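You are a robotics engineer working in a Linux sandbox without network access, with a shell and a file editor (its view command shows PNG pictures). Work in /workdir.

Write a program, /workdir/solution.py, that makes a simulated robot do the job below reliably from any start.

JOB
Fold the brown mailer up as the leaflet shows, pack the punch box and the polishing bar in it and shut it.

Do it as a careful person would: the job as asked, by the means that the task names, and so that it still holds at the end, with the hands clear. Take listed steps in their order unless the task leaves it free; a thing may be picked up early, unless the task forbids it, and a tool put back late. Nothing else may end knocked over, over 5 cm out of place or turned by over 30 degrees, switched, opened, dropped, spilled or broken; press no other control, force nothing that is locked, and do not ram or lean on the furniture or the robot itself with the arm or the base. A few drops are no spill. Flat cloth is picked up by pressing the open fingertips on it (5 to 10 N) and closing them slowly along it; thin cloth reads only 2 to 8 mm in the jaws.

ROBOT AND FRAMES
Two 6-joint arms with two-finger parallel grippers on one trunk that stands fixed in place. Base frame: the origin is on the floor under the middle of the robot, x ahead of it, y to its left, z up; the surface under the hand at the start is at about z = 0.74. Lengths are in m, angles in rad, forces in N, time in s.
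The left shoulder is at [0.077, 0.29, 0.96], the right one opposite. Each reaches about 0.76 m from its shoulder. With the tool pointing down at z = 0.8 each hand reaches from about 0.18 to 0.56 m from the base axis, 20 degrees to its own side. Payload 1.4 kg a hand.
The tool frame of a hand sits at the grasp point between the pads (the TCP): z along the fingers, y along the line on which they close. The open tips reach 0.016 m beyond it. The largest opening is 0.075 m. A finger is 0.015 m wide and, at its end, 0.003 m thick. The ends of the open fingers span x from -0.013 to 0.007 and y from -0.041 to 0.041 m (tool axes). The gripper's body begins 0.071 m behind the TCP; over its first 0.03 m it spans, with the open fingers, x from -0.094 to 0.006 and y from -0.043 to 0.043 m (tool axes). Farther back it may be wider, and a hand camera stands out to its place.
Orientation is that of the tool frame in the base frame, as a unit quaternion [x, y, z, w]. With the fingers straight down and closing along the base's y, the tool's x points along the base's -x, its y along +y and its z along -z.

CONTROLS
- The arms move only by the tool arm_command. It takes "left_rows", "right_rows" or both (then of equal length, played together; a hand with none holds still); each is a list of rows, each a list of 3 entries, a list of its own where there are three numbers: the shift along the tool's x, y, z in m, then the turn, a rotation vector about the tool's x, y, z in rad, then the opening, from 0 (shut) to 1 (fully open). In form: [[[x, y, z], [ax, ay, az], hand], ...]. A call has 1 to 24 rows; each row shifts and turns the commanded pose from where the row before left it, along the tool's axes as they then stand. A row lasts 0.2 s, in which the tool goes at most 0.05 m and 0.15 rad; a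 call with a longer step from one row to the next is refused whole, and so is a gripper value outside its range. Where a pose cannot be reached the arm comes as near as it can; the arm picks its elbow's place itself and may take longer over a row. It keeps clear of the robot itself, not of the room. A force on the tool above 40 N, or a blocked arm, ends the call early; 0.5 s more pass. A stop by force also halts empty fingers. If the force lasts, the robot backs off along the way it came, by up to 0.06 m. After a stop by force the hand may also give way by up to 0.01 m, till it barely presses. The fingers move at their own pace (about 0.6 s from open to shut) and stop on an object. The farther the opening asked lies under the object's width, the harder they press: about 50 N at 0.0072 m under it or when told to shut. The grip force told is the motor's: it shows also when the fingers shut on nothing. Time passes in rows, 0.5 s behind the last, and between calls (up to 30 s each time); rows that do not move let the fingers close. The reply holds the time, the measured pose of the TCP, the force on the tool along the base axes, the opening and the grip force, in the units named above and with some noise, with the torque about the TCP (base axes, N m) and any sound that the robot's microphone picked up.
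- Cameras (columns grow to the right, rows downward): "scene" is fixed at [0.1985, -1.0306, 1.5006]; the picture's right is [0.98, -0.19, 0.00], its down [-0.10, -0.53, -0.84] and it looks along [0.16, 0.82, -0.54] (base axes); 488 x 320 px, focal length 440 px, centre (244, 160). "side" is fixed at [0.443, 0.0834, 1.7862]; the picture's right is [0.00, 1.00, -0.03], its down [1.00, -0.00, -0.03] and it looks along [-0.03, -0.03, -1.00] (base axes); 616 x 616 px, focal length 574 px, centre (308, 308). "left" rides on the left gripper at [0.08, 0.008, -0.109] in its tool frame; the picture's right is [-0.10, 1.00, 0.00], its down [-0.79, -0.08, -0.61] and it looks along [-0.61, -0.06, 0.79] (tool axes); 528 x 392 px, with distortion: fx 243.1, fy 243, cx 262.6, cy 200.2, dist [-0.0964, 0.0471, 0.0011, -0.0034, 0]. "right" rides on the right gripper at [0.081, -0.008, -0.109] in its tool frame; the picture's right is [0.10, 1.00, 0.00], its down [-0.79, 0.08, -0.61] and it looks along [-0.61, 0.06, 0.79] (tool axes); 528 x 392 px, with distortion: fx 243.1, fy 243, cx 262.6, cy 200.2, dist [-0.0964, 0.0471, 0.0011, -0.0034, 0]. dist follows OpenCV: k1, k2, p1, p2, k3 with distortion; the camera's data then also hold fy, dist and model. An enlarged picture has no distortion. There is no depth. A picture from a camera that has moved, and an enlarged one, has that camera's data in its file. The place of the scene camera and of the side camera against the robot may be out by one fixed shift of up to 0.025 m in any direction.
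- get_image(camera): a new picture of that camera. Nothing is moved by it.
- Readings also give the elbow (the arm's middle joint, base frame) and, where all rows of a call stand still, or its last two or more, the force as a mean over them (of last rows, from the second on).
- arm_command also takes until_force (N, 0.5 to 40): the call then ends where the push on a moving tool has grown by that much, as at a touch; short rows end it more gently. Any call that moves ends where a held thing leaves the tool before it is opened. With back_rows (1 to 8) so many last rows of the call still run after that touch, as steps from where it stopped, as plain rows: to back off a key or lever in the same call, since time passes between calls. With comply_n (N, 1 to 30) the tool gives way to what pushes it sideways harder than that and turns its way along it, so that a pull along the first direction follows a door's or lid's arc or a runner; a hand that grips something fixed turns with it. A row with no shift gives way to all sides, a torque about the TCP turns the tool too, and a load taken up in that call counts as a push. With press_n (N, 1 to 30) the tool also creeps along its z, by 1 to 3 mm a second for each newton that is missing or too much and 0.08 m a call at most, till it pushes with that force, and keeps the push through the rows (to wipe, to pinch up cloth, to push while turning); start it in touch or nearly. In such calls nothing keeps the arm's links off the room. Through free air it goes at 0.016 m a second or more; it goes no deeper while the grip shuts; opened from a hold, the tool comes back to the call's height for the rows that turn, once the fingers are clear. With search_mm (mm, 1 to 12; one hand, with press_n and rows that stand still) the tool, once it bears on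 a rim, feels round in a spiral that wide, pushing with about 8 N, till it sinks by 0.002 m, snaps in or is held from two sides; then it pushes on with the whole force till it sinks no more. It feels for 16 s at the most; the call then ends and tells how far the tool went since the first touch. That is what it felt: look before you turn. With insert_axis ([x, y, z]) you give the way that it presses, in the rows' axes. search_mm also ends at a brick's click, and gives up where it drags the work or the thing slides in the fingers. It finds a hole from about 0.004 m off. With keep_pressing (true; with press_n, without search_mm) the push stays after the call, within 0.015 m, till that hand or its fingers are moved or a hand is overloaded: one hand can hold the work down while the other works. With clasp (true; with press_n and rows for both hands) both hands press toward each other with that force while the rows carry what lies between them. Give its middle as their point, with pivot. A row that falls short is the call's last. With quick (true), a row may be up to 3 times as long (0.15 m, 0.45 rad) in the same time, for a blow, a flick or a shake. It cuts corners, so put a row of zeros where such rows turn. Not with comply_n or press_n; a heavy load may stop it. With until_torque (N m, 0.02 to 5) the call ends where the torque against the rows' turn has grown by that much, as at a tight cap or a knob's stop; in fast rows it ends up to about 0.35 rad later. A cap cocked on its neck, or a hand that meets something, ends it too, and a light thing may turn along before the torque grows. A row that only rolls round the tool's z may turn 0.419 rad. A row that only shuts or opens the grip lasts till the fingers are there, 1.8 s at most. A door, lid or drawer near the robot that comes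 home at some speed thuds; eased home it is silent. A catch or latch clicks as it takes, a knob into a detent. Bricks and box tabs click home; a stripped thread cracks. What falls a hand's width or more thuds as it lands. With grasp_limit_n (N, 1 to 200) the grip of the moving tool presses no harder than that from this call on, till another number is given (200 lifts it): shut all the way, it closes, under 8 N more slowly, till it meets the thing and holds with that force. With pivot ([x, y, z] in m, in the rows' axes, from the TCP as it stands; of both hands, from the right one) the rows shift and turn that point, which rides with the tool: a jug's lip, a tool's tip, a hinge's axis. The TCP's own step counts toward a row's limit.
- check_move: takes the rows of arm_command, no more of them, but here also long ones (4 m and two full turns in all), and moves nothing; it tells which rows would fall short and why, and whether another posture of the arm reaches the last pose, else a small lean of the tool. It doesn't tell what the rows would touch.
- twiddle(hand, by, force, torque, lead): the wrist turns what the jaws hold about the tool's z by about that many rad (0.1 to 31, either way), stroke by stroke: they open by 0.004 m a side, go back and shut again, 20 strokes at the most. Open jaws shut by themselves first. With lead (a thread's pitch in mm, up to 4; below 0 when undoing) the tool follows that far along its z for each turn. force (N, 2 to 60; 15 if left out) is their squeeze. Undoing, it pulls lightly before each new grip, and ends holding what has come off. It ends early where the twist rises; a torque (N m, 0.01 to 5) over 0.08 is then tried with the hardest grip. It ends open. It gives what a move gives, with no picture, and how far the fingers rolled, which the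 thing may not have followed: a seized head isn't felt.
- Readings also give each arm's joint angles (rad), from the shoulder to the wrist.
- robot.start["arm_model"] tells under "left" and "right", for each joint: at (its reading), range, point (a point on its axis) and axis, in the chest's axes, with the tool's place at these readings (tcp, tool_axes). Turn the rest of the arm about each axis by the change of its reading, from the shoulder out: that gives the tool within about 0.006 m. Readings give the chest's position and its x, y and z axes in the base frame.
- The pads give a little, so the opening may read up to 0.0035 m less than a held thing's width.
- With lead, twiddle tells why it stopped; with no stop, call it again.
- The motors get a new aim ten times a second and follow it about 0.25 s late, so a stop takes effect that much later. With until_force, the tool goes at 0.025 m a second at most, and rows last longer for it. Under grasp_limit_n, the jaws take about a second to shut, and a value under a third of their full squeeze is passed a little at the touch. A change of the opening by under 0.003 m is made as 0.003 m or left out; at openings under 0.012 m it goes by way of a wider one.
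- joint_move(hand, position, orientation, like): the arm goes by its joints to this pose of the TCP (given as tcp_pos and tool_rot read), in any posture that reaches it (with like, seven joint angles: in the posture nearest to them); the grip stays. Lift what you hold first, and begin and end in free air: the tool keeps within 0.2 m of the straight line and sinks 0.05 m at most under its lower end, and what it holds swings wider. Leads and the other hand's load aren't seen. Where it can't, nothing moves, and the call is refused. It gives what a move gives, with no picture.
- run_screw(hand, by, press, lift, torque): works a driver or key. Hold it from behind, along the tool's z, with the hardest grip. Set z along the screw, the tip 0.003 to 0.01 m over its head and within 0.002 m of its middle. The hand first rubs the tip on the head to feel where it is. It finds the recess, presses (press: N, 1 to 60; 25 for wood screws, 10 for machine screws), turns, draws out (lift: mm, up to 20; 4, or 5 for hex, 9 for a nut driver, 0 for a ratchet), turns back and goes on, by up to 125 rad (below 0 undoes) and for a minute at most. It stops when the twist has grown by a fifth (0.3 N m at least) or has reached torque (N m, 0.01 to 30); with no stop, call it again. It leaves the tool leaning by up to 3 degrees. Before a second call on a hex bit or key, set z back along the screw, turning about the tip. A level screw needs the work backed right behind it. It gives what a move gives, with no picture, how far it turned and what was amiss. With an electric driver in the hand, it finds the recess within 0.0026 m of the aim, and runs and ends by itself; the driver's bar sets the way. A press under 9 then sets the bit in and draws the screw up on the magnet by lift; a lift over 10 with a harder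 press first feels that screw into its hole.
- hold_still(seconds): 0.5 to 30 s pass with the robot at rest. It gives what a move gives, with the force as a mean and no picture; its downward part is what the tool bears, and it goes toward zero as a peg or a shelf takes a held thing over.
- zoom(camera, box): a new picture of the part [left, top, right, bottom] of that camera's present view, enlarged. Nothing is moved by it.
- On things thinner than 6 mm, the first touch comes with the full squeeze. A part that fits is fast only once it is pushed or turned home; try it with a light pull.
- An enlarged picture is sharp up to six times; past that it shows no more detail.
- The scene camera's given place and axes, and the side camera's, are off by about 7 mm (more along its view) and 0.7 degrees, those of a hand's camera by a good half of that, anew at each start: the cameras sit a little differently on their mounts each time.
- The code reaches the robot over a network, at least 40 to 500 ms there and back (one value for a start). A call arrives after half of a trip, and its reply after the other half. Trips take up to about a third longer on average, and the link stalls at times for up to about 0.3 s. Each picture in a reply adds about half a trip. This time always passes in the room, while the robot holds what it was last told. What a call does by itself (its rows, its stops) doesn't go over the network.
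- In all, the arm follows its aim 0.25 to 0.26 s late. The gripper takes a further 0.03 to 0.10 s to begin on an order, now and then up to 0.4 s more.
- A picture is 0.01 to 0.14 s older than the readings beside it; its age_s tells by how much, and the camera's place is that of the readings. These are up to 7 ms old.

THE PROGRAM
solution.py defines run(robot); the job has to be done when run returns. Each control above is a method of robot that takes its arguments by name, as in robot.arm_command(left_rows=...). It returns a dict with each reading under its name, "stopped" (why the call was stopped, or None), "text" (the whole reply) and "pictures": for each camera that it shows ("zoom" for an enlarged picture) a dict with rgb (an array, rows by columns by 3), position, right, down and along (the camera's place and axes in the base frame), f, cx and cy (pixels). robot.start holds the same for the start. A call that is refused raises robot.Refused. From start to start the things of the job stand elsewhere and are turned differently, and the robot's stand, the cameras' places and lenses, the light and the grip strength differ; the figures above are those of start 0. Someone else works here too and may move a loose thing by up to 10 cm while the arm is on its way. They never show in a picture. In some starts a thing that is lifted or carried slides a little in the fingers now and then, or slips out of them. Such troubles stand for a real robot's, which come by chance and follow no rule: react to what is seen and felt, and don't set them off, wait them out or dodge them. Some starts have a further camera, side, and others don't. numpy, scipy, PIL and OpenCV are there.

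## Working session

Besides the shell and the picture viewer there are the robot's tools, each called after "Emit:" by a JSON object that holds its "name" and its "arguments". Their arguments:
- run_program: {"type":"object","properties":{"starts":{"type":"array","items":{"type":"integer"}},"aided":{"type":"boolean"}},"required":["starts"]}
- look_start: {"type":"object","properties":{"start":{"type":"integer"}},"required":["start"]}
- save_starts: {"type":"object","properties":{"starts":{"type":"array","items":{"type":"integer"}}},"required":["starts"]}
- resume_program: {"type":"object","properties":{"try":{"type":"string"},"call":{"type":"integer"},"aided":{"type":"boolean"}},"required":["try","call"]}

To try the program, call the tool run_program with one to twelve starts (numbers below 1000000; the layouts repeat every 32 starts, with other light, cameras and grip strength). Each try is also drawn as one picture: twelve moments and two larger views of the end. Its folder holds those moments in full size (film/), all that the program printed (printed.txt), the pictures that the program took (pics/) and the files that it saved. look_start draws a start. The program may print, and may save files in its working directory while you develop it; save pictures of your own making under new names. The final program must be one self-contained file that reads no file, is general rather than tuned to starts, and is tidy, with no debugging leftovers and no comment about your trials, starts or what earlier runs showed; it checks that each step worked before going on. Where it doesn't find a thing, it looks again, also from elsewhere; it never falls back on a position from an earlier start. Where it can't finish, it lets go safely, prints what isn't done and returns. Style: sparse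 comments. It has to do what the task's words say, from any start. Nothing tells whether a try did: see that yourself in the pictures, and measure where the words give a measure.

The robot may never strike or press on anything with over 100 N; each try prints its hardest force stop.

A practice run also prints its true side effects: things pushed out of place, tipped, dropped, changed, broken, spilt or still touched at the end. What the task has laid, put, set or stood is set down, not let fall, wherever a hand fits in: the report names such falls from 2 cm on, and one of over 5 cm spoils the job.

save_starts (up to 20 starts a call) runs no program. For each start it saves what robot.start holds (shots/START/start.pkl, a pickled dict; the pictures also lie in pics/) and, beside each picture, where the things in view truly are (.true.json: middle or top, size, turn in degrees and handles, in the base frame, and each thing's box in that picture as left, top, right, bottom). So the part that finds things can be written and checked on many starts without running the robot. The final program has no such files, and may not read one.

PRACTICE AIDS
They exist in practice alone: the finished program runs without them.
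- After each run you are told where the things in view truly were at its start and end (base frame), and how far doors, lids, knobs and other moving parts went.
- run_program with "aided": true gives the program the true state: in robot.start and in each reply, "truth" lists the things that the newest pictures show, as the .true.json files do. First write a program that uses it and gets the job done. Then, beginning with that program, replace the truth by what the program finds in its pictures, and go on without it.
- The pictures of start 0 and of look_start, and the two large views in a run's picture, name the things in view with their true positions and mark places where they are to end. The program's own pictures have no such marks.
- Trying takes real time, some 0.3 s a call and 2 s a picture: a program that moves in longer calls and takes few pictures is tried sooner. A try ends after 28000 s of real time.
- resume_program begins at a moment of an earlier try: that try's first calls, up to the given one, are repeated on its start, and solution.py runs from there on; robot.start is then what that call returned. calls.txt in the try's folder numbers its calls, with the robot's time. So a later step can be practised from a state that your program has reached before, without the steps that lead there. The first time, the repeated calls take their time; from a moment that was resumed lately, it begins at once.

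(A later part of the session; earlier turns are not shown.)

```bash
cd /workdir && cat src/d_*.py
```

```text
# ---------------------------------------------------------------- seeing

CELL = .004
PLAN = np.stack([*np.meshgrid(np.arange(0, .9, CELL), np.arange(-.62, .62, CELL), indexing='ij')], -1)
PLAN = np.dstack([PLAN, np.full(PLAN.shape[:2], TABLE)])


class View:
    """A picture with its camera. doubt tells how far that camera may be out (m, rad)."""

    def __init__(self, picture):
        self.rgb = picture['rgb'].astype('f4')
        self.size = vec(*self.rgb.shape[1::-1])
        self.eye = vec(*picture['position'])
        self.axes = Rotation.from_matrix(np.stack([picture[key] for key in ('right', 'down', 'along')], 1)).as_matrix()
        self.focal = vec(picture['f'], picture.get('fy', picture['f']))
        self.centre = vec(picture['cx'], picture['cy']) - .5
        self.distortion = picture.get('dist', np.zeros(5))
        self.doubt, self.balls = (0, 0), np.zeros((0, 4))
        self.agreed = self.share = 0

    def blind(self, balls):
        """Notes the balls of the arms that can stand in this camera's way, slightly grown."""
        balls = np.c_[(balls[:, :3] - self.eye) @ self.axes, balls[:, 3] + .004]
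        self.balls = balls[norm(balls[:, :3]) > balls[:, 3] + .035]

    def pixel(self, local):
        k1, k2, p1, p2, _ = self.distortion
        x, y = (local[..., k] / np.maximum(local[..., 2], 1e-3) for k in (0, 1))
        r = np.minimum(x * x + y * y, 4)
        gain = 1 + k1 * r + k2 * r * r
        return self.centre + self.focal * np.stack([x * gain + 2 * p1 * x * y + p2 * (r + 2 * x * x),
                                                    y * gain + p1 * (r + 2 * y * y) + 2 * p2 * x * y], -1)

    def project(self, points):
        return self.pixel((points - self.eye) @ self.axes)

    def shows(self, points):
        local = (points.reshape(-1, 3) - self.eye) @ self.axes
        pixels = self.pixel(local)
        shown = ((pixels > 2) & (pixels < self.size - 3)).all(1)
        shown[shown] = ~shaded(ZERO, local[shown], self.balls)
        return shown.reshape(points.shape[:-1])

    def nudge(self, twist):
        self.eye, self.axes = self.eye + twist[:3], rot(twist[3:]) @ self.axes

    def table_colour(self, points):
        """The colour at those of the table's points that are least brown, or None if too few are in view."""
        colours = sample(self.rgb, self.project(points[None]))[0][self.shows(points)]
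        colours = colours[colours.min(1) > 25]
        if len(colours) < 40:
            return None
        warmth = colours[:, 0] / colours[:, 2]
        return np.median(colours[warmth <= np.percentile(warmth, 30) * 1.05], 0)

    def balance(self, table):
        """Scales the colours so that the table is grey 1; the card then stands out as red less blue."""
        self.rgb, self.glare = self.rgb / table, 255 / table.max()
        red, blue = self.rgb[..., 0], self.rgb[..., 2]
        self.warmth = red - blue
        self.card = np.clip((self.warmth / (red + blue + .15) - .13) / .06, -1, 1)


def sample(image, pixels):
    pixels = np.clip(pixels, -9, 9999).astype('f4')
    return cv2.remap(image, pixels[..., 0], pixels[..., 1], cv2.INTER_LINEAR, borderMode=cv2.BORDER_REPLICATE)


def best_match(plan, template, step, middle, span):
    """Pose and score of a template's best fit to a plan of the table, within a span round a middle."""
    size = len(template)
    padded = cv2.copyMakeBorder(plan.astype('f4'), *[size // 2] * 4, cv2.BORDER_CONSTANT)
    allowed = (np.abs(PLAN[..., :2] - middle) < span).all(-1).astype('u1')
    matches = []
    for yaw in range(-180, 180, step):
        turned = cv2.warpAffine(template.astype('f4'), cv2.getRotationMatrix2D((size // 2,) * 2, yaw, 1), (size, size))
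        _, score, _, (column, row) = cv2.minMaxLoc(cv2.matchTemplate(padded, turned, cv2.TM_CCORR), allowed)
        matches.append((vec(*PLAN[row, column, :2], yaw), score))
    return max(matches, key=lambda match: match[1])


def find_blank(views):
    """Rough pose of the flat blank and how well it fits (1 at best)."""
    shape = np.zeros((135, 135), 'u1')
    for outline in OUTLINE:
        cv2.fillPoly(shape, [np.round((outline[:, ::-1] / CELL + 67) * 16).astype('i4')], 1, shift=4)
    ring = cv2.dilate(shape, cv2.getStructuringElement(cv2.MORPH_ELLIPSE, (19, 19))) - shape
    shown = [view.shows(PLAN) for view in views]
    card = sum(sample(view.card, view.project(PLAN)) * part for view, part in zip(views, shown)) / np.maximum(sum(shown), 1)
    return best_match(card, (shape / shape.sum() - ring / ring.sum()) / 2, 5, (.45, 0), (.25, .36))


ITEM_HALF = {'punch box': vec(.0525, .018, .0085), 'polishing bar': vec(.0475, .018, .0085)}


def item_box(name, pose):
    return about(UP, pose[2]), vec(*pose[:2], TABLE + ITEM_HALF[name][2]), ITEM_HALF[name]


def coloured(name, points):
    """Which points of an item are blue or green rather than under its white label."""
    if name == 'punch box':
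        return (points[..., 1] > .007) | (points[..., 2] < ITEM_HALF[name][2])
    return np.abs(points[..., 0]) > .0275


def tint_of(view, name):
    channel = 2 if name == 'punch box' else 1
    tint = (view.rgb[..., channel] - np.delete(view.rgb, channel, 2).max(2)) / (view.rgb[..., channel] + .15)
    return np.clip((tint - .15) / .1, -1, 1)


def shown_inside(view, mailer):
    """Those points of a level grid inside the folded mailer that are in view."""
    points = np.array([mailer.at(w, v, 25) for w in range(-60, 61, 6) for v in range(-39, 40, 6)])
    return points[view.shows(points) & ~mailer.sight(view.eye, points, -1)[0]]


def tinted_area(view, name, mailer):
    points = shown_inside(view, mailer)
    return len(points) and (sample(tint_of(view, name), view.project(points[None])) > 0).sum() * .006 ** 2


def find_item(view, name, middle, span):
    """Pose of an item on the table, and how well it fits (1 at best)."""
    half, tint = ITEM_HALF[name], tint_of(view, name)
    lighter = np.clip((view.glare - 1) / 2, .02, .15)
    white = cv2.dilate(np.clip((view.rgb.min(2) - 1) / lighter - 1, -1, 1), np.ones((3, 3)))
    looks = np.dstack([tint, np.minimum(-tint, (white + .4) / 1.4)]).astype('f4')

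    def weights(points, counted):
        kinds = np.stack([coloured(name, points), ~coloured(name, points)], -1) * counted[..., None]
        return kinds / kinds.reshape(-1, 2).sum(0) / 2

    cells = np.dstack([*np.mgrid[-15:16, -15:16] * CELL, np.full((31, 31), half[2])])
    top = PLAN + UP * 2 * half[2]
    plan = sample(looks, view.project(top)) * view.shows(top)[..., None]
    first, _ = best_match(plan, weights(cells, (np.abs(cells) <= half).all(-1)), 15, middle, span)

    grid = np.stack(np.meshgrid(*[np.linspace(-1, 1, n) for n in (53, 19, 7)]), -1).reshape(-1, 3)
    normals = np.trunc(grid)
    on_face = np.abs(normals).sum(1) == 1
    points, normals = grid[on_face] * half, normals[on_face]

    def misfit(x):
        axes, centre, _ = item_box(name, x * (.01, .01, 10))
        world = centre + points @ axes.T
        facing = np.maximum((normals @ axes.T) @ unit(view.eye - centre), 0)
        seen = sample(looks, view.project(world[None]))[0] * view.shows(world)[:, None]
        return -(seen * weights(points, facing * ((normals[:, 2] > 0) | coloured(name, points)))).sum()

    starts = [(first + (0, 0, flip)) / (.01, .01, 10) for flip in (0, 180)]
    best = min((minimize(misfit, x, method='Nelder-Mead', options={'initial_simplex': x + np.eye(4, 3) - .25, 'xatol': .02,
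                                                                    'fatol': .002}) for x in starts), key=lambda fit: fit.fun)
    return best.x * (.01, .01, 10), -best.fun


def shown_edges(view, mailer, chosen=slice(None)):
    """Cut edges at which the card gives way to something less brown: panel, place, outward and along directions."""
    panel = EDGE_PANEL[chosen]
    axes = mailer.axes[panel]
    points = mailer.origins[panel] + np.einsum('nij,nj->ni', axes, EDGE_POINT[chosen])
    out, normal = np.einsum('nij,nj->ni', axes, EDGE_OUT[chosen]), axes[:, :, 2]
    ray = unit(view.eye - points)
    facing, cut = (ray * normal).sum(1), (ray * out).sum(1)
    points = points + normal * (np.sign(facing) * HALF_CARD)[:, None]
    keep = (np.abs(facing) > .12) & view.shows(points)
    covered, backed = mailer.sight(view.eye, points[keep] + out[keep] * .002, panel[keep])
    keep[keep] = ~covered & (~backed | (cut[keep] > .3))
    return panel[keep], points[keep], out[keep], np.cross(normal, out)[keep]


def measure_edges(view, points, out, along, reach):
    """For each edge point: the direction in which the picture places it, the offset found (m) and its contrast."""
    across = unit(np.cross(view.eye - points, along))
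    across *= np.sign((across * out).sum(1))[:, None]
    grain = norm(view.eye - points) / view.focal[0]
    step = np.maximum(reach / 10, grain / 2)[:, None]
    offsets = step * np.arange(-13, 14)
    lines = points[:, None] + across[:, None] * offsets[..., None]
    profile = sum(sample(view.warmth, view.project(lines + along[:, None] * k)) for k in (-.0017, 0, .0017)) / 3
    fall = (profile[:, :-4] + profile[:, 1:-3] - profile[:, 3:-1] - profile[:, 4:]) / 2
    rows = np.arange(len(points))
    peak = 1 + np.argmax((fall * np.exp(-.5 * (np.arange(-11, 12) / 8) ** 2))[:, 1:-1], 1)
    before, top, after = (fall[rows, peak + k] for k in (-1, 0, 1))
    fine = np.clip((after - before) / np.maximum(2 * (2 * top - before - after), 1e-6), -.5, .5)
    return across, (peak - 11 + fine) * step[:, 0], top, np.maximum(reach / 5, grain * .6)


def fit_edges(views, mailer, doubt, reaches):
    """Fits the mailer, within the doubt of each of its numbers, and the cameras to the edges in the pictures.

    Returns the mailer and, for each panel, how many edge points were in view and how many were found in place.
    """
    scale = np.r_[doubt, np.ravel([np.repeat(view.doubt, 3) for view in views])]
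    first, moved = mailer.state, np.zeros(len(scale))
    for reach in reaches:
        pivots = mailer.origins + np.einsum('nij,nj->ni', mailer.axes, HINGE_POINT)
        spins = np.einsum('nij,nj->ni', mailer.axes, np.vstack([UP, HINGE_AXIS[1:]])) * np.radians(1)
        blocks = []
        for k, view in enumerate(views):
            panel, points, out, along = shown_edges(view, mailer)
            if not len(panel):
                continue
            across, offset, contrast, noise = measure_edges(view, points, out, along, reach)
            slope = np.zeros((len(panel), len(scale)))
            slope[:, :2] = across[:, :2]
            slope[:, 2:19] = (np.cross(spins, points[:, None] - pivots) * across[:, None]).sum(-1) * CARRIED.T[panel]
            slope[:, 19 + 6 * k:25 + 6 * k] = -np.hstack([across, np.cross(points - view.eye, across)])
            blocks.append((slope / noise[:, None], offset / noise, contrast > .1, panel, np.full(len(panel), k)))
        if not blocks:
            return mailer, np.zeros((2, len(NAMES)))
        slope, offset, found, panel, source = (np.concatenate(part) for part in zip(*blocks))
        scaled, change = slope * scale, np.zeros(len(scale))
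        for width in (3, 2, 1.5, 1, 1):
            weight = .3 * found / (1 + ((offset - scaled @ change) / width) ** 2) ** 2
            change = np.linalg.solve(np.eye(len(scale)) + (scaled.T * weight) @ scaled, scaled.T @ (weight * offset) - moved)
        moved += change
        mailer = Mailer(first + (moved * scale)[:19], mailer.side)
        for k, view in enumerate(views):
            view.nudge((change * scale)[19 + 6 * k:25 + 6 * k])
    placed = found & (np.abs(offset - scaled @ change) < 1.5)
    for k, view in enumerate(views):
        part = slope[:, 19 + 6 * k:25 + 6 * k]
        view.information, view.agreed = (part.T * weight) @ part, (placed & (source == k)).sum()
        view.share = view.agreed / max(1, (source == k).sum())
    return mailer, np.array([np.bincount(panel, counted, len(NAMES)) for counted in (None, placed)])


def track(views, mailer, worked):
    return fit_edges(views, mailer, np.r_[.004, .004, 2, [5] * 16], (.012, .008, .005, .003, .003))[0]


def register(view, pose):
    """Finds where the camera of a view is, given the pose of the flat blank. Tells whether that worked."""
    blank = flat_blank(pose)
    _, points, out, _ = shown_edges(view, blank)
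    if len(points) < 70:
        return False
    sides = (np.stack([points - out * .007, points + out * .007]) - view.eye) @ view.axes
    distance = norm(blank.origins[0] - view.eye)
    shifts = np.arange(-8, 9) * .006 / distance
    turns = np.array(list(itertools.product(shifts, shifts, np.radians([-6, -3, 0, 3, 6]))))
    inside, outside = (sample(view.card, view.pixel(side @ rot(turns))).mean(1) for side in sides)
    view.axes = view.axes @ rot(turns[np.argmax(inside - outside)])
    view.doubt = .015, .03
    fit_edges([view], blank, np.zeros(19), (.016, .012, .008, .005, .003, .003))
    return view.agreed > 70 and view.share > .6


def carried(eye, axes, start, end):
    turn = about(UP, end[2] - start[2])
    return vec(*end[:2], 0) + turn @ (eye - vec(*start[:2], 0)), turn @ axes


def fingertips(errors=np.zeros(18)):
    return [vec(*[(x, sign * (OPEN / 2 + y), z) for x, z, thick in ((7, 16, 2.6), (-4, 16, 2.6), (7, -8, 6), (-25, -8, 6))
                  for y in (0, thick)]) / 1e3 - errors[12:15] for sign in (-1, 1)]


def find_fingertips(hand, view):
    """Pixels of the two open fingertips in a hand's own picture; NaN where one does not stand out."""
    bright = cv2.resize(view.rgb.max(2), None, fx=4, fy=4, interpolation=cv2.INTER_LINEAR)
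    place, turn = CAMERA_MOUNT[hand.side]
    found, kernel = [], np.ones((13, 13), 'u1')
    for corners in fingertips():
        pixels = view.pixel((corners - place) @ turn)
        u, v = np.round((pixels[0] + .5) * 4).astype(int)
        shape = np.zeros((104, 120), 'u1')
        outline = np.round(((pixels + .5) * 4 - .5 - (u - 60, v - 24)) * 16).astype('i4')
        cv2.fillConvexPoly(shape, cv2.convexHull(outline), 1, shift=4)
        inner, outer = shape - cv2.erode(shape, kernel), cv2.dilate(shape, kernel) - shape
        window = bright[v - 124:v + 180, u - 160:u + 160]
        window = np.clip((window - np.percentile(window, 4) - .15) / .85, 0, 1).astype('f4')
        match = cv2.matchTemplate(window, (outer / outer.sum() - inner / inner.sum()).astype('f4'), cv2.TM_CCORR)
        _, score, _, at = cv2.minMaxLoc(match)
        found.append(pixels[0] + (vec(*at) - 100) / 4 if score > .4 else vec(np.nan, np.nan))
    return np.array(found)


ERROR_DOUBT = np.r_[np.radians([.6, .8, .8, 2.5, 1.8, 3]), .005, .003, .003, np.radians([.5, .7, .4]),
                    .005, .003, .005, np.radians([.4] * 3)]


def solve_errors(hands, shots, pose):
    """Arm errors and the blank's pose that explain registered hand views; also each view's misfit."""
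    floor = np.diag(np.r_[[.0004] * 3, np.radians([.12] * 3)] ** 2)
    whiten = [np.linalg.inv(np.linalg.cholesky(np.linalg.inv(view.information + np.eye(6)) + floor)) for _, _, view in shots]
    tips = [np.nanmedian([view.tips for owner, _, view in shots if owner is hand], 0) for hand in hands]

    def misfit(x):
        errors = dict(zip(hands, x[3:].reshape(2, 18) * ERROR_DOUBT))
        out = []
        for (hand, q, view), white in zip(shots, whiten):
            eye, axes = carried(*hand.camera(q, errors[hand]), pose + x[:3] * (.01, .01, 1), pose)
            out.append(white @ np.r_[eye - view.eye, rotvec(axes @ view.axes.T)])
        for hand, seen in zip(hands, tips):
            place, turn = CAMERA_MOUNT[hand.side]
            lens = next(view for owner, _, view in shots if owner is hand)
            local = (np.array(fingertips(errors[hand]))[:, 0] - place) @ rot(errors[hand][15:]) @ turn
            out.append(np.nan_to_num(lens.pixel(local) - seen).ravel() / .4)
        return np.concatenate(out + [x[3:] / 3, x[:3] / 10]) * np.r_[[1] * (6 * len(shots) + 8), [3] * 39]

    result = least_squares(misfit, np.zeros(39), loss='soft_l1', f_scale=2, xtol=1e-5, ftol=1e-6)
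    misfits = np.sqrt((result.fun[:6 * len(shots)].reshape(-1, 6) ** 2).mean(1))
    return result.x[3:].reshape(2, 18) * ERROR_DOUBT, pose + result.x[:3] * (.01, .01, 1), misfits


def find_table_edge(views, mailer, way, span, across):
    """Where the grey top ends along a direction, within a span: the line at which the views turn another colour."""
    steps = np.arange(*span, .002)
    points = steps[:, None, None] * way + np.arange(*across, .008)[:, None] * (1 - np.abs(way) - UP) + UP * TABLE
    bare = box_distance(points, mailer.boxes()) > .015
    total, count = np.zeros((2, len(steps) - 4))
    for view in views:
        colour, shown = sample(view.rgb, view.project(points)), view.shows(points) & bare
        unlike = np.minimum(np.ptp(colour, axis=-1) / colour.sum(-1).clip(.1) * 12, 1) + (colour.max(-1) < .5)
        both = shown[:-4] & shown[4:]
        total += ((unlike[4:] - unlike[:-4]) * both).sum(1)
        count += both.sum(1)
    change = total / (count + 30)
    return steps[4 + np.argmax(change >= min(.35, change.max() * .9))]
```

```bash
cd /workdir && cat src/c_*.py src/e_*.py
```

```text
# ---------------------------------------------------------------- the arms

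Q_LOW = vec(-2.583, -1.536, .39, -1.536, .035, -2.059)
Q_HIGH = vec(3.019, 2.059, 3.054, 1.536, 3.107, 2.059)
UPPER_ARM, FOREARM, ELBOW_BEND, WRIST = .264, .2522, .2402, .074
WRIST_TO_TCP, TCP_TO_TIP = vec(.0438, 0, .1665), vec(0, 0, .016)
STIFFNESS, FRICTION = vec(80, 80, 80, 10, 10, 10), vec(.3, .55, .55, .06, .05, .05)
GIVE = vec(0, .018, .013, .084, .105, 0)
CAMERA_MOUNT = {1: (vec(.080, .008, -.1093), rot(np.radians([-28.45, -31.38, 91.8]))),
                -1: (vec(.080, -.008, -.1086), rot(np.radians([-30.58, -27.72, 81.1])))}
OPEN = 75
FINGER_BALLS = vec((1.5, 1.5, 11, 5), (0, 2, 2, 7), (-10, 2, 1, 6), (-1, 3, -11, 8), (-19, 3, -11, 8), (-2, 6, -27, 10),
                   (-19, 5, -27, 10), (-34, 4, -28, 8), (-4, 9, -45, 12), (-28, 8, -45, 12), (-54, 6, -45, 10),
                   (-78, 6, -54, 10)) / 1e3
BODY_BALLS = vec(*[(x, y, -80, 24) for x in (-74, -44, -14) for y in (-23, 0, 23)],
                 *[(-43, 0, z, 33) for z in (-115, -150, -185)],
                 (15, 0, -122, 13), (42, 0, -122, 13), (86, -10, -122, 24), (86, 10, -122, 24)) / 1e3


def mount_point(side):
    return vec(.06, .3 * side, .96)


def forward(side, q):
    """TCP, tool axes and the arm's joint places; q may be a stack of postures."""
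    q = np.asarray(q)[..., None]
    yaw = -side * q[..., 0, :]
    out, across = AHEAD * np.cos(yaw) + LEFT * np.sin(yaw), LEFT * np.cos(yaw) - AHEAD * np.sin(yaw)

    def link(pitch):
        return out * np.sin(pitch) + UP * np.cos(pitch)

    pitch = q[..., 1:4, :].sum(-2)
    shoulder = mount_point(side) + .02 * out
    elbow = shoulder + UPPER_ARM * link(q[..., 1, :])
    cuff = elbow + FOREARM * link(q[..., 1, :] + q[..., 2, :] - ELBOW_BEND)
    wrist = cuff + WRIST * link(pitch)
    axes = (np.stack([link(pitch + np.pi / 2), across, link(pitch)], -1)
            @ rot(-side * (q[..., 4, :] - np.pi / 2) * AHEAD) @ rot(-side * q[..., 5, :] * UP))
    return wrist + axes @ WRIST_TO_TCP, axes, (shoulder, elbow, cuff, wrist, across)


def inverse(side, tcp, axes):
    """The posture for a TCP pose, or None beyond the arm's length."""
    wrist = tcp - axes @ WRIST_TO_TCP - mount_point(side)
    yaw = np.arctan2(wrist[1], wrist[0])
    out, across, z = vec(np.cos(yaw), np.sin(yaw), 0), vec(-np.sin(yaw), np.cos(yaw), 0), axes[:, 2]
    pitch = np.arctan2(z @ out, z[2]) % (2 * np.pi)
    reach, height = wrist @ out - .02 - WRIST * np.sin(pitch), wrist[2] - WRIST * np.cos(pitch)
    fold = (reach ** 2 + height ** 2 - UPPER_ARM ** 2 - FOREARM ** 2) / (2 * UPPER_ARM * FOREARM)
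    if abs(fold) > 1:
        return None
    elbow = np.arccos(fold)
    lift = np.arctan2(reach, height) - np.arctan2(FOREARM * np.sin(elbow), UPPER_ARM + FOREARM * fold)
    x = out * np.cos(pitch) - UP * np.sin(pitch)
    return vec(-side * yaw, lift, elbow + ELBOW_BEND, pitch - lift - elbow - ELBOW_BEND,
               np.pi / 2 + side * np.arcsin(np.clip(z @ across, -1, 1)),
               -side * np.arctan2(axes[:, 0] @ np.cross(z, x), axes[:, 0] @ x))


def sag(q):
    """How far the joints give under the arm's weight, beyond their readings."""
    lift, elbow, cuff, wrist = (q[..., k] for k in (1, 2, 3, 4))
    pitch = lift + elbow + cuff
    hand = (WRIST + .05 * np.sin(wrist)) * np.sin(pitch)
    forearm = hand + FOREARM * np.sin(lift + elbow - ELBOW_BEND)
    levers = [0 * lift, forearm + UPPER_ARM * np.sin(lift), forearm, hand, -.05 * np.cos(wrist) * np.cos(pitch), 0 * lift]
    return np.stack(levers, -1) * GIVE


def joint_room(q):
    return -1 if q is None else min((q - Q_LOW).min(), (Q_HIGH - q).min())


def tip_corner(axes, normal, gap=0):
    """From the middle of the fingertips to their corner that first meets a face with this normal."""
    x, y, _ = np.clip(normal @ axes / .08, -1, 1)
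    return axes @ vec(1.5 - 5.5 * x, -(gap / 2 + 3) * y, 0) / 1e3


@dataclass
class Way:
    """A waypoint: fingertips, tool axes, finger gap and the force to exert. None keeps what was."""
    tip: np.ndarray = None
    axes: np.ndarray = None
    gap: float = None
    force: np.ndarray = None

    def shifted(self, by):
        return replace(self, tip=self.tip + by)


class Hand:
    """One arm: its calibration, the waypoint it is sent to and the rows that wait to be played."""

    def __init__(self, name, side, reading):
        self.name, self.side = name, side
        self.errors = np.zeros(18)
        self.load = np.zeros((0, 4))
        self.read(reading)
        self.restart(min(OPEN, self.opening))
        self.adrift = False

    def read(self, reading):
        self.tcp = vec(*reading[self.name + '_tcp_pos']), Rotation.from_quat(reading[self.name + '_tool_rot']).as_matrix()
        self.measured = inverse(self.side, *self.tcp)
        self.opening, self.angles = reading[self.name + '_opening'] * 1e3, list(reading[self.name + '_joint angles'])

    def restart(self, gap):
        self.command, self.sent = self.tcp, (Way(*self.tool(self.measured), gap, ZERO), self.measured, np.zeros(6))
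        self.adrift = True
        self.cancel()

    def calibrate(self, errors):
        self.errors = errors
        self.sent = replace(self.way, **dict(zip(('tip', 'axes'), self.tool(self.q)))), self.q, self.slack
        self.cancel()

    def cancel(self):
        self.way, self.q, self.slack, self.rows = *self.sent, []

    def tool(self, q, errors=None):
        """True fingertips and tool axes. The errors: joint zeros, shift and turn of the arm and of its camera."""
        errors = self.errors if errors is None else errors
        tcp, axes, _ = forward(self.side, q + errors[:6] + sag(q))
        tilt, base = rot(errors[9:12]), mount_point(self.side)
        return base + errors[6:9] + (tcp + axes @ TCP_TO_TIP - base) @ tilt.T, tilt @ axes

    def posture(self, tip, axes):
        tilt, base = rot(self.errors[9:12]), mount_point(self.side)
        q = inverse(self.side, base + (tip - axes @ TCP_TO_TIP - base - self.errors[6:9]) @ tilt, tilt.T @ axes)
        return None if q is None else q - self.errors[:6] - sag(q - self.errors[:6])

    def camera(self, q, errors=None):
        errors = self.errors if errors is None else errors
        tip, axes = self.tool(q, errors)
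        place, turn = CAMERA_MOUNT[self.side]
        return tip + axes @ (place + errors[12:15] - TCP_TO_TIP), axes @ rot(errors[15:]) @ turn

    def aim(self, azimuth, lean, roll=0):
        """Tool axes: the fingers lean by so much toward an azimuth, counted from ahead toward the other side."""
        return about(UP, -self.side * azimuth) @ about(LEFT, -lean) @ DOWN @ about(UP, -self.side * roll)

    def balls(self, q, gap=None):
        """Balls (x, y, z, radius) that fill the hand, its load and the arm; q may be a stack."""
        finger = FINGER_BALLS + vec(0, (self.way.gap if gap is None else gap) / 2e3, 0, 0)
        local = np.vstack([finger, finger * vec(1, -1, 1, 1), self.load, BODY_BALLS])
        tip, axes = self.tool(q)
        places = tip[..., None, :] + (local[:, :3] - TCP_TO_TIP) @ np.swapaxes(axes, -1, -2)
        shoulder, elbow, cuff, wrist, across = forward(self.side, q + self.errors[:6])[2]
        motor = np.cross(unit(wrist - cuff), across)
        knee = elbow + .057 * np.cross(unit(cuff - elbow), across)
        arm = [(wrist + k * motor, .038) for k in (.04, .065, .088)] + [((wrist + cuff) / 2, .034)]
        arm += [(cuff + (knee - cuff) * k, .046) for k in np.linspace(0, 1, 7)]
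        arm += [(elbow + (shoulder - elbow) * k, .05) for k in np.linspace(0, 1, 5)]
        places = np.concatenate([places, np.stack([place for place, _ in arm], -2)], -2)
        radii = np.broadcast_to(np.r_[local[:, 3], [radius for _, radius in arm]], places.shape[:-1])
        return np.concatenate([places, radii[..., None]], -1)

    def jacobian(self, q):
        tips = self.tool(q + np.vstack([np.zeros(6), np.eye(6) * 1e-5]))[0]
        return (tips[1:] - tips[0]).T / 1e-5

    def lag(self):
        """How far the fingertips are from their waypoint."""
        return self.tool(self.measured)[0] - self.way.tip

    def add(self, way):
        """Queues one row. The joints are springs, so the command leads by the force and by their friction."""
        q = self.posture(way.tip, way.axes)
        if joint_room(q) < 0:
            raise Trouble(f'the {self.name} arm cannot reach')
        self.slack = np.clip(self.slack + (q - self.q) / .004, -1, 1)
        lead = (way.force @ self.jacobian(q) + .8 * FRICTION * self.slack) / STIFFNESS
        self.rows.append((*forward(self.side, np.clip(q + lead, Q_LOW, Q_HIGH))[:2], way))
        self.q, self.way = q, way

    def line(self, *ways, step=.03):
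        for way in ways:
            a = self.way
            b = replace(a, **{key: value for key, value in vars(way).items() if value is not None})
            turn = rotvec(a.axes.T @ b.axes)
            count = int(np.ceil(max(1, norm(b.tip - a.tip) / step, norm(turn) / .09, norm(b.force - a.force) / 3.5) - 1e-6))
            for k in np.arange(1, count + 1) / count:
                self.add(Way(a.tip + (b.tip - a.tip) * k, a.axes @ rot(turn * k), b.gap, a.force + (b.force - a.force) * k))

    def pause(self, rows, **change):
        self.line(*[Way(**change)] * rows)

    def shift(self, by, step=.03):
        self.line(Way(force=ZERO), Way(self.way.tip + by), step=step)

    def withdraw(self, distance, gap=None):
        self.line(Way(gap=gap, force=ZERO))
        self.pause(2)
        self.shift(-distance * self.way.axes[:, 2])

    def swing(self, q, gap):
        """Goes to a posture in a straight line of the joints."""
        start = self.q
        tips, axes = self.tool(np.linspace(start, q, 21))
        turns = norm(rotvec(np.swapaxes(axes[:-1], 1, 2) @ axes[1:]))
        count = int(20 * max(norm(np.diff(tips, axis=0)).max() / .04, turns.max() / .125, np.abs(q - start).max() / 2.6)) + 1
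        for tip, axes in zip(*self.tool(np.linspace(start, q, count + 1)[1:])):
            self.add(Way(tip, axes, gap, ZERO))

# ---------------------------------------------------------------- the robot

FIXTURES = [upright_box((-1, -2, 0), (2, 2, TABLE)),
            upright_box((-.2, -.34, .8), (.185, .34, .875)),
            upright_box((-.2, -.06, .8), (.06, .06, 2))]
JOINT_LEVER = vec(.45, .45, .3, .25, .22, .15)
MARGIN = .016


class Rig:
    """Moves the two arms round what is known to be in the way."""

    def __init__(self, robot):
        self.robot = robot
        self.hands = self.left, self.right = Hand('left', 1, robot.start), Hand('right', -1, robot.start)
        self.mailer = self.edge = self.holder = None
        self.items, self.widths = {}, {hand: .31 for hand in self.hands}
        self.random = np.random.default_rng(0)

    def other(self, hand):
        return self.right if hand is self.left else self.left

    def go(self, **options):
        """Plays the queued rows of both hands together. Tells whether something clicked."""
        moving, count = [hand for hand in self.hands if hand.rows], max(len(hand.rows) for hand in self.hands)
        goals = {hand: hand.rows or [(*hand.command, hand.way)] for hand in self.hands}
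        goals = {hand: rows + rows[-1:] * (count - len(rows)) for hand, rows in goals.items()}
        rows, steps, clicked = {hand.name + '_rows': [] for hand in moving}, [], False
        for step in range(count):
            aims = [goals[hand][step] for hand in moving]
            moves = [(tcp - hand.command[0], rotvec(hand.command[1].T @ axes)) for hand, (tcp, axes, _) in zip(moving, aims)]
            parts = int(max(max(norm(shift) / .049, norm(turn) / .148) for shift, turn in moves)) + 1
            steps += [step] * parts
            for hand, (shift, turn), (tcp, axes, way) in zip(moving, moves, aims):
                for k in range(parts):
                    local = shift @ hand.command[1] @ rot(turn * k / parts) / parts
                    rows[hand.name + '_rows'].append([local.tolist(), (turn / parts).tolist(), min(1., way.gap / OPEN)])
                hand.command = tcp, axes
        for hand in moving:
            hand.sent, hand.rows = (hand.way, hand.q, hand.slack), []
        for start in range(0, len(steps), 24):
            reply = self.robot.arm_command(**{key: part[start:start + 24] for key, part in rows.items()}, **options)
            # A flap that folds away between the jaws reads as a lost hold; the move is then taken up again.
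            lost = re.search(r'row (\d+).*left the tool', reply['stopped'] or '')
            if lost and not any(len(hand.load) for hand in self.hands):
                for hand in self.hands:
                    before = hand.tcp
                    hand.read(reply)
                    hand.command, hand.adrift = hand.tcp if hand in moving else before, True
                    hand.rows = goals[hand][steps[start:][:int(lost[1])][-1]:]
                return self.go(**options)
            clicked |= self.take(reply)
        return clicked

    def take(self, reply):
        for hand in self.hands:
            hand.read(reply)
        reason = reply['stopped'] or next((str(text) for key, text in reply.items() if 'out of reach' in key), None)
        if reason:
            for hand in self.hands:
                hand.restart(hand.way.gap)
            raise Trouble(reason)
        return 'click' in str(reply.get('heard'))

    def braced(self, hand):
        """Plays the hand's rows while the other hand leans against their push."""
        other, share = self.other(hand), vec(.8, .8, 0)
        force = other.way.force + hand.sent[0].force * share
        for _, _, way in hand.rows:
            other.add(replace(other.way, force=force - way.force * share))
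        self.go()

    def settle(self, hand):
        """Plays the queued rows, then makes up for what a dragged load has held the hand back."""
        self.go()
        goal = hand.way.tip
        for _ in range(2):
            short = (goal - hand.way.tip - hand.lag()) * (1, 1, 0)
            if norm(short) > .005 and self.ease(hand, hand.way.shifted(short)) > 0:
                hand.line(hand.way.shifted(short), Way(), step=.008)
                self.go()
        hand.line(Way(goal), step=.012)

    def wait(self, seconds):
        self.go()
        self.take(self.robot.hold_still(seconds=seconds))

    def leaflet(self):
        """x beyond which the leaflet may stand."""
        return max(.625, (self.edge or 0) + .39)

    def room(self):
        slant = about(LEFT, 25)
        return FIXTURES + [upright_box((.3, self.widths[self.left] + .09, 0), (2, 2, .82)),
                           upright_box((.2, -2, 0), (2, -self.widths[self.right] - .08, .79)),
                           (slant, vec(self.leaflet(), 0, TABLE) + slant[:, 0] * .5, vec(.5, 2, 2))]

    def obstacles(self):
        items = [item_box(name, pose) for name, pose in self.items.items()]
        return self.room() + items + (self.mailer.boxes() if self.mailer else [])

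    def ease(self, hand, *ways):
        """How much room the joints have at the worst of these waypoints; below 0 if one cannot be taken."""
        postures = [hand.posture(way.tip, way.axes) for way in ways]
        least = min(map(joint_room, postures))
        if least < 0:
            return -1
        balls = hand.balls(np.array(postures), 0)[:, 2 * len(FINGER_BALLS) + len(hand.load):]
        return least - .03 if (box_distance(balls[..., :3], self.room()) > balls[..., 3]).all() else -1

    def clearance(self, hand, balls):
        """How far each ball of this arm is from the room's things and from the other arm."""
        other = self.other(hand)
        return np.minimum(box_distance(balls[..., :3], self.obstacles()) - balls[..., 3], apart(balls, other.balls(other.q)))

    def route(self, hand, goal, gap):
        """Postures that lead to the goal: the shortest free way through a map that is checked only where needed."""
        ends = hand.balls(np.array([hand.q, goal]), gap)
        given = self.clearance(hand, ends) - .003

        def free(a, b, margin):
            balls = hand.balls(np.linspace(a, b, int(np.abs(b - a) @ JOINT_LEVER / .025) + 3), gap)
            eased = given[:, None] + .25 * norm(balls[..., :3] - ends[:, None, :, :3])
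            return (self.clearance(hand, balls) >= np.minimum(margin, eased.min(0))).all()

        if free(hand.q, goal, MARGIN):
            return [goal]
        nodes = [hand.q, goal, hand.posture(vec(.33, .3 * hand.side, .97), hand.aim(50, 15))]
        for tip, axes in zip(*hand.tool(np.array(nodes[:2]))):
            for way in (UP, -axes[:, 2], LEFT * hand.side, unit(UP + LEFT * hand.side)):
                nodes += [hand.posture(tip + way * length, axes) for length in (.04, .1)]
        for margin, more in ((MARGIN, 30), (MARGIN * .7, 50), (MARGIN * .4, 80)):
            for blend in self.random.dirichlet((1, 1, .5), more):
                nodes.append(blend @ np.array(nodes[:3]) + self.random.normal(0, .07, 6) / JOINT_LEVER * .7)
            nodes = nodes[:2] + [q for q in nodes[2:] if joint_room(q) > .03 and free(q, q, margin)]
            cost = cdist(*[np.array(nodes) * JOINT_LEVER] * 2) + .02
            checked = set()
            for _ in range(400):
                before = dijkstra(cost, indices=1, return_predecessors=True)[1]
                if before[0] < 0:
                    break
                path = [0]
                while path[-1] != 1:
                    path.append(before[path[-1]])
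                for a, b in zip(path, path[1:]):
                    if (a, b) not in checked and not free(nodes[a], nodes[b], margin):
                        cost[a, b] = cost[b, a] = np.inf
                        break
                    checked.add((a, b))
                else:
                    return [nodes[k] for k in path[1:]]
        raise Trouble(f'the {hand.name} arm finds no free way')

    def travel(self, hand, way, room=.06):
        """Queues a free way to a waypoint; an idle other hand makes room. The fingers close early and open late."""
        goal = hand.posture(way.tip, way.axes)
        if joint_room(goal) < 0:
            raise Trouble(f'the {hand.name} arm cannot reach')
        other = self.other(hand)
        if other.way.gap == OPEN and apart(hand.balls(goal, way.gap), other.balls(other.q)).min() < room:
            self.go()
            self.retire(other)
        start = len(hand.rows)
        for q in self.route(hand, goal, way.gap):
            hand.swing(q, min(way.gap, hand.way.gap))
        for _, _, passed in hand.rows[start:][-4:]:
            passed.gap = way.gap

    def visit(self, hand, q):
        self.travel(hand, Way(*hand.tool(q), OPEN), 0)
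        hand.pause(1)
        self.anchor(hand)

    def retire(self, *hands):
        for hand in hands:
            self.travel(hand, Way(vec(.31, .3 * hand.side, .98), hand.aim(55, 32), OPEN), -1)
            self.anchor(hand)

    def anchor(self, hand):
        """Plays the queued rows. After a stop the commanded pose is known only roughly; a joint move sets it anew."""
        self.go()
        if hand.adrift:
            with suppress(self.robot.Refused):
                self.take(self.robot.joint_move(hand=hand.name, position=hand.command[0].tolist(), like=hand.angles,
                                                orientation=Rotation.from_matrix(hand.command[1]).as_quat().tolist()))
            hand.adrift = False
```

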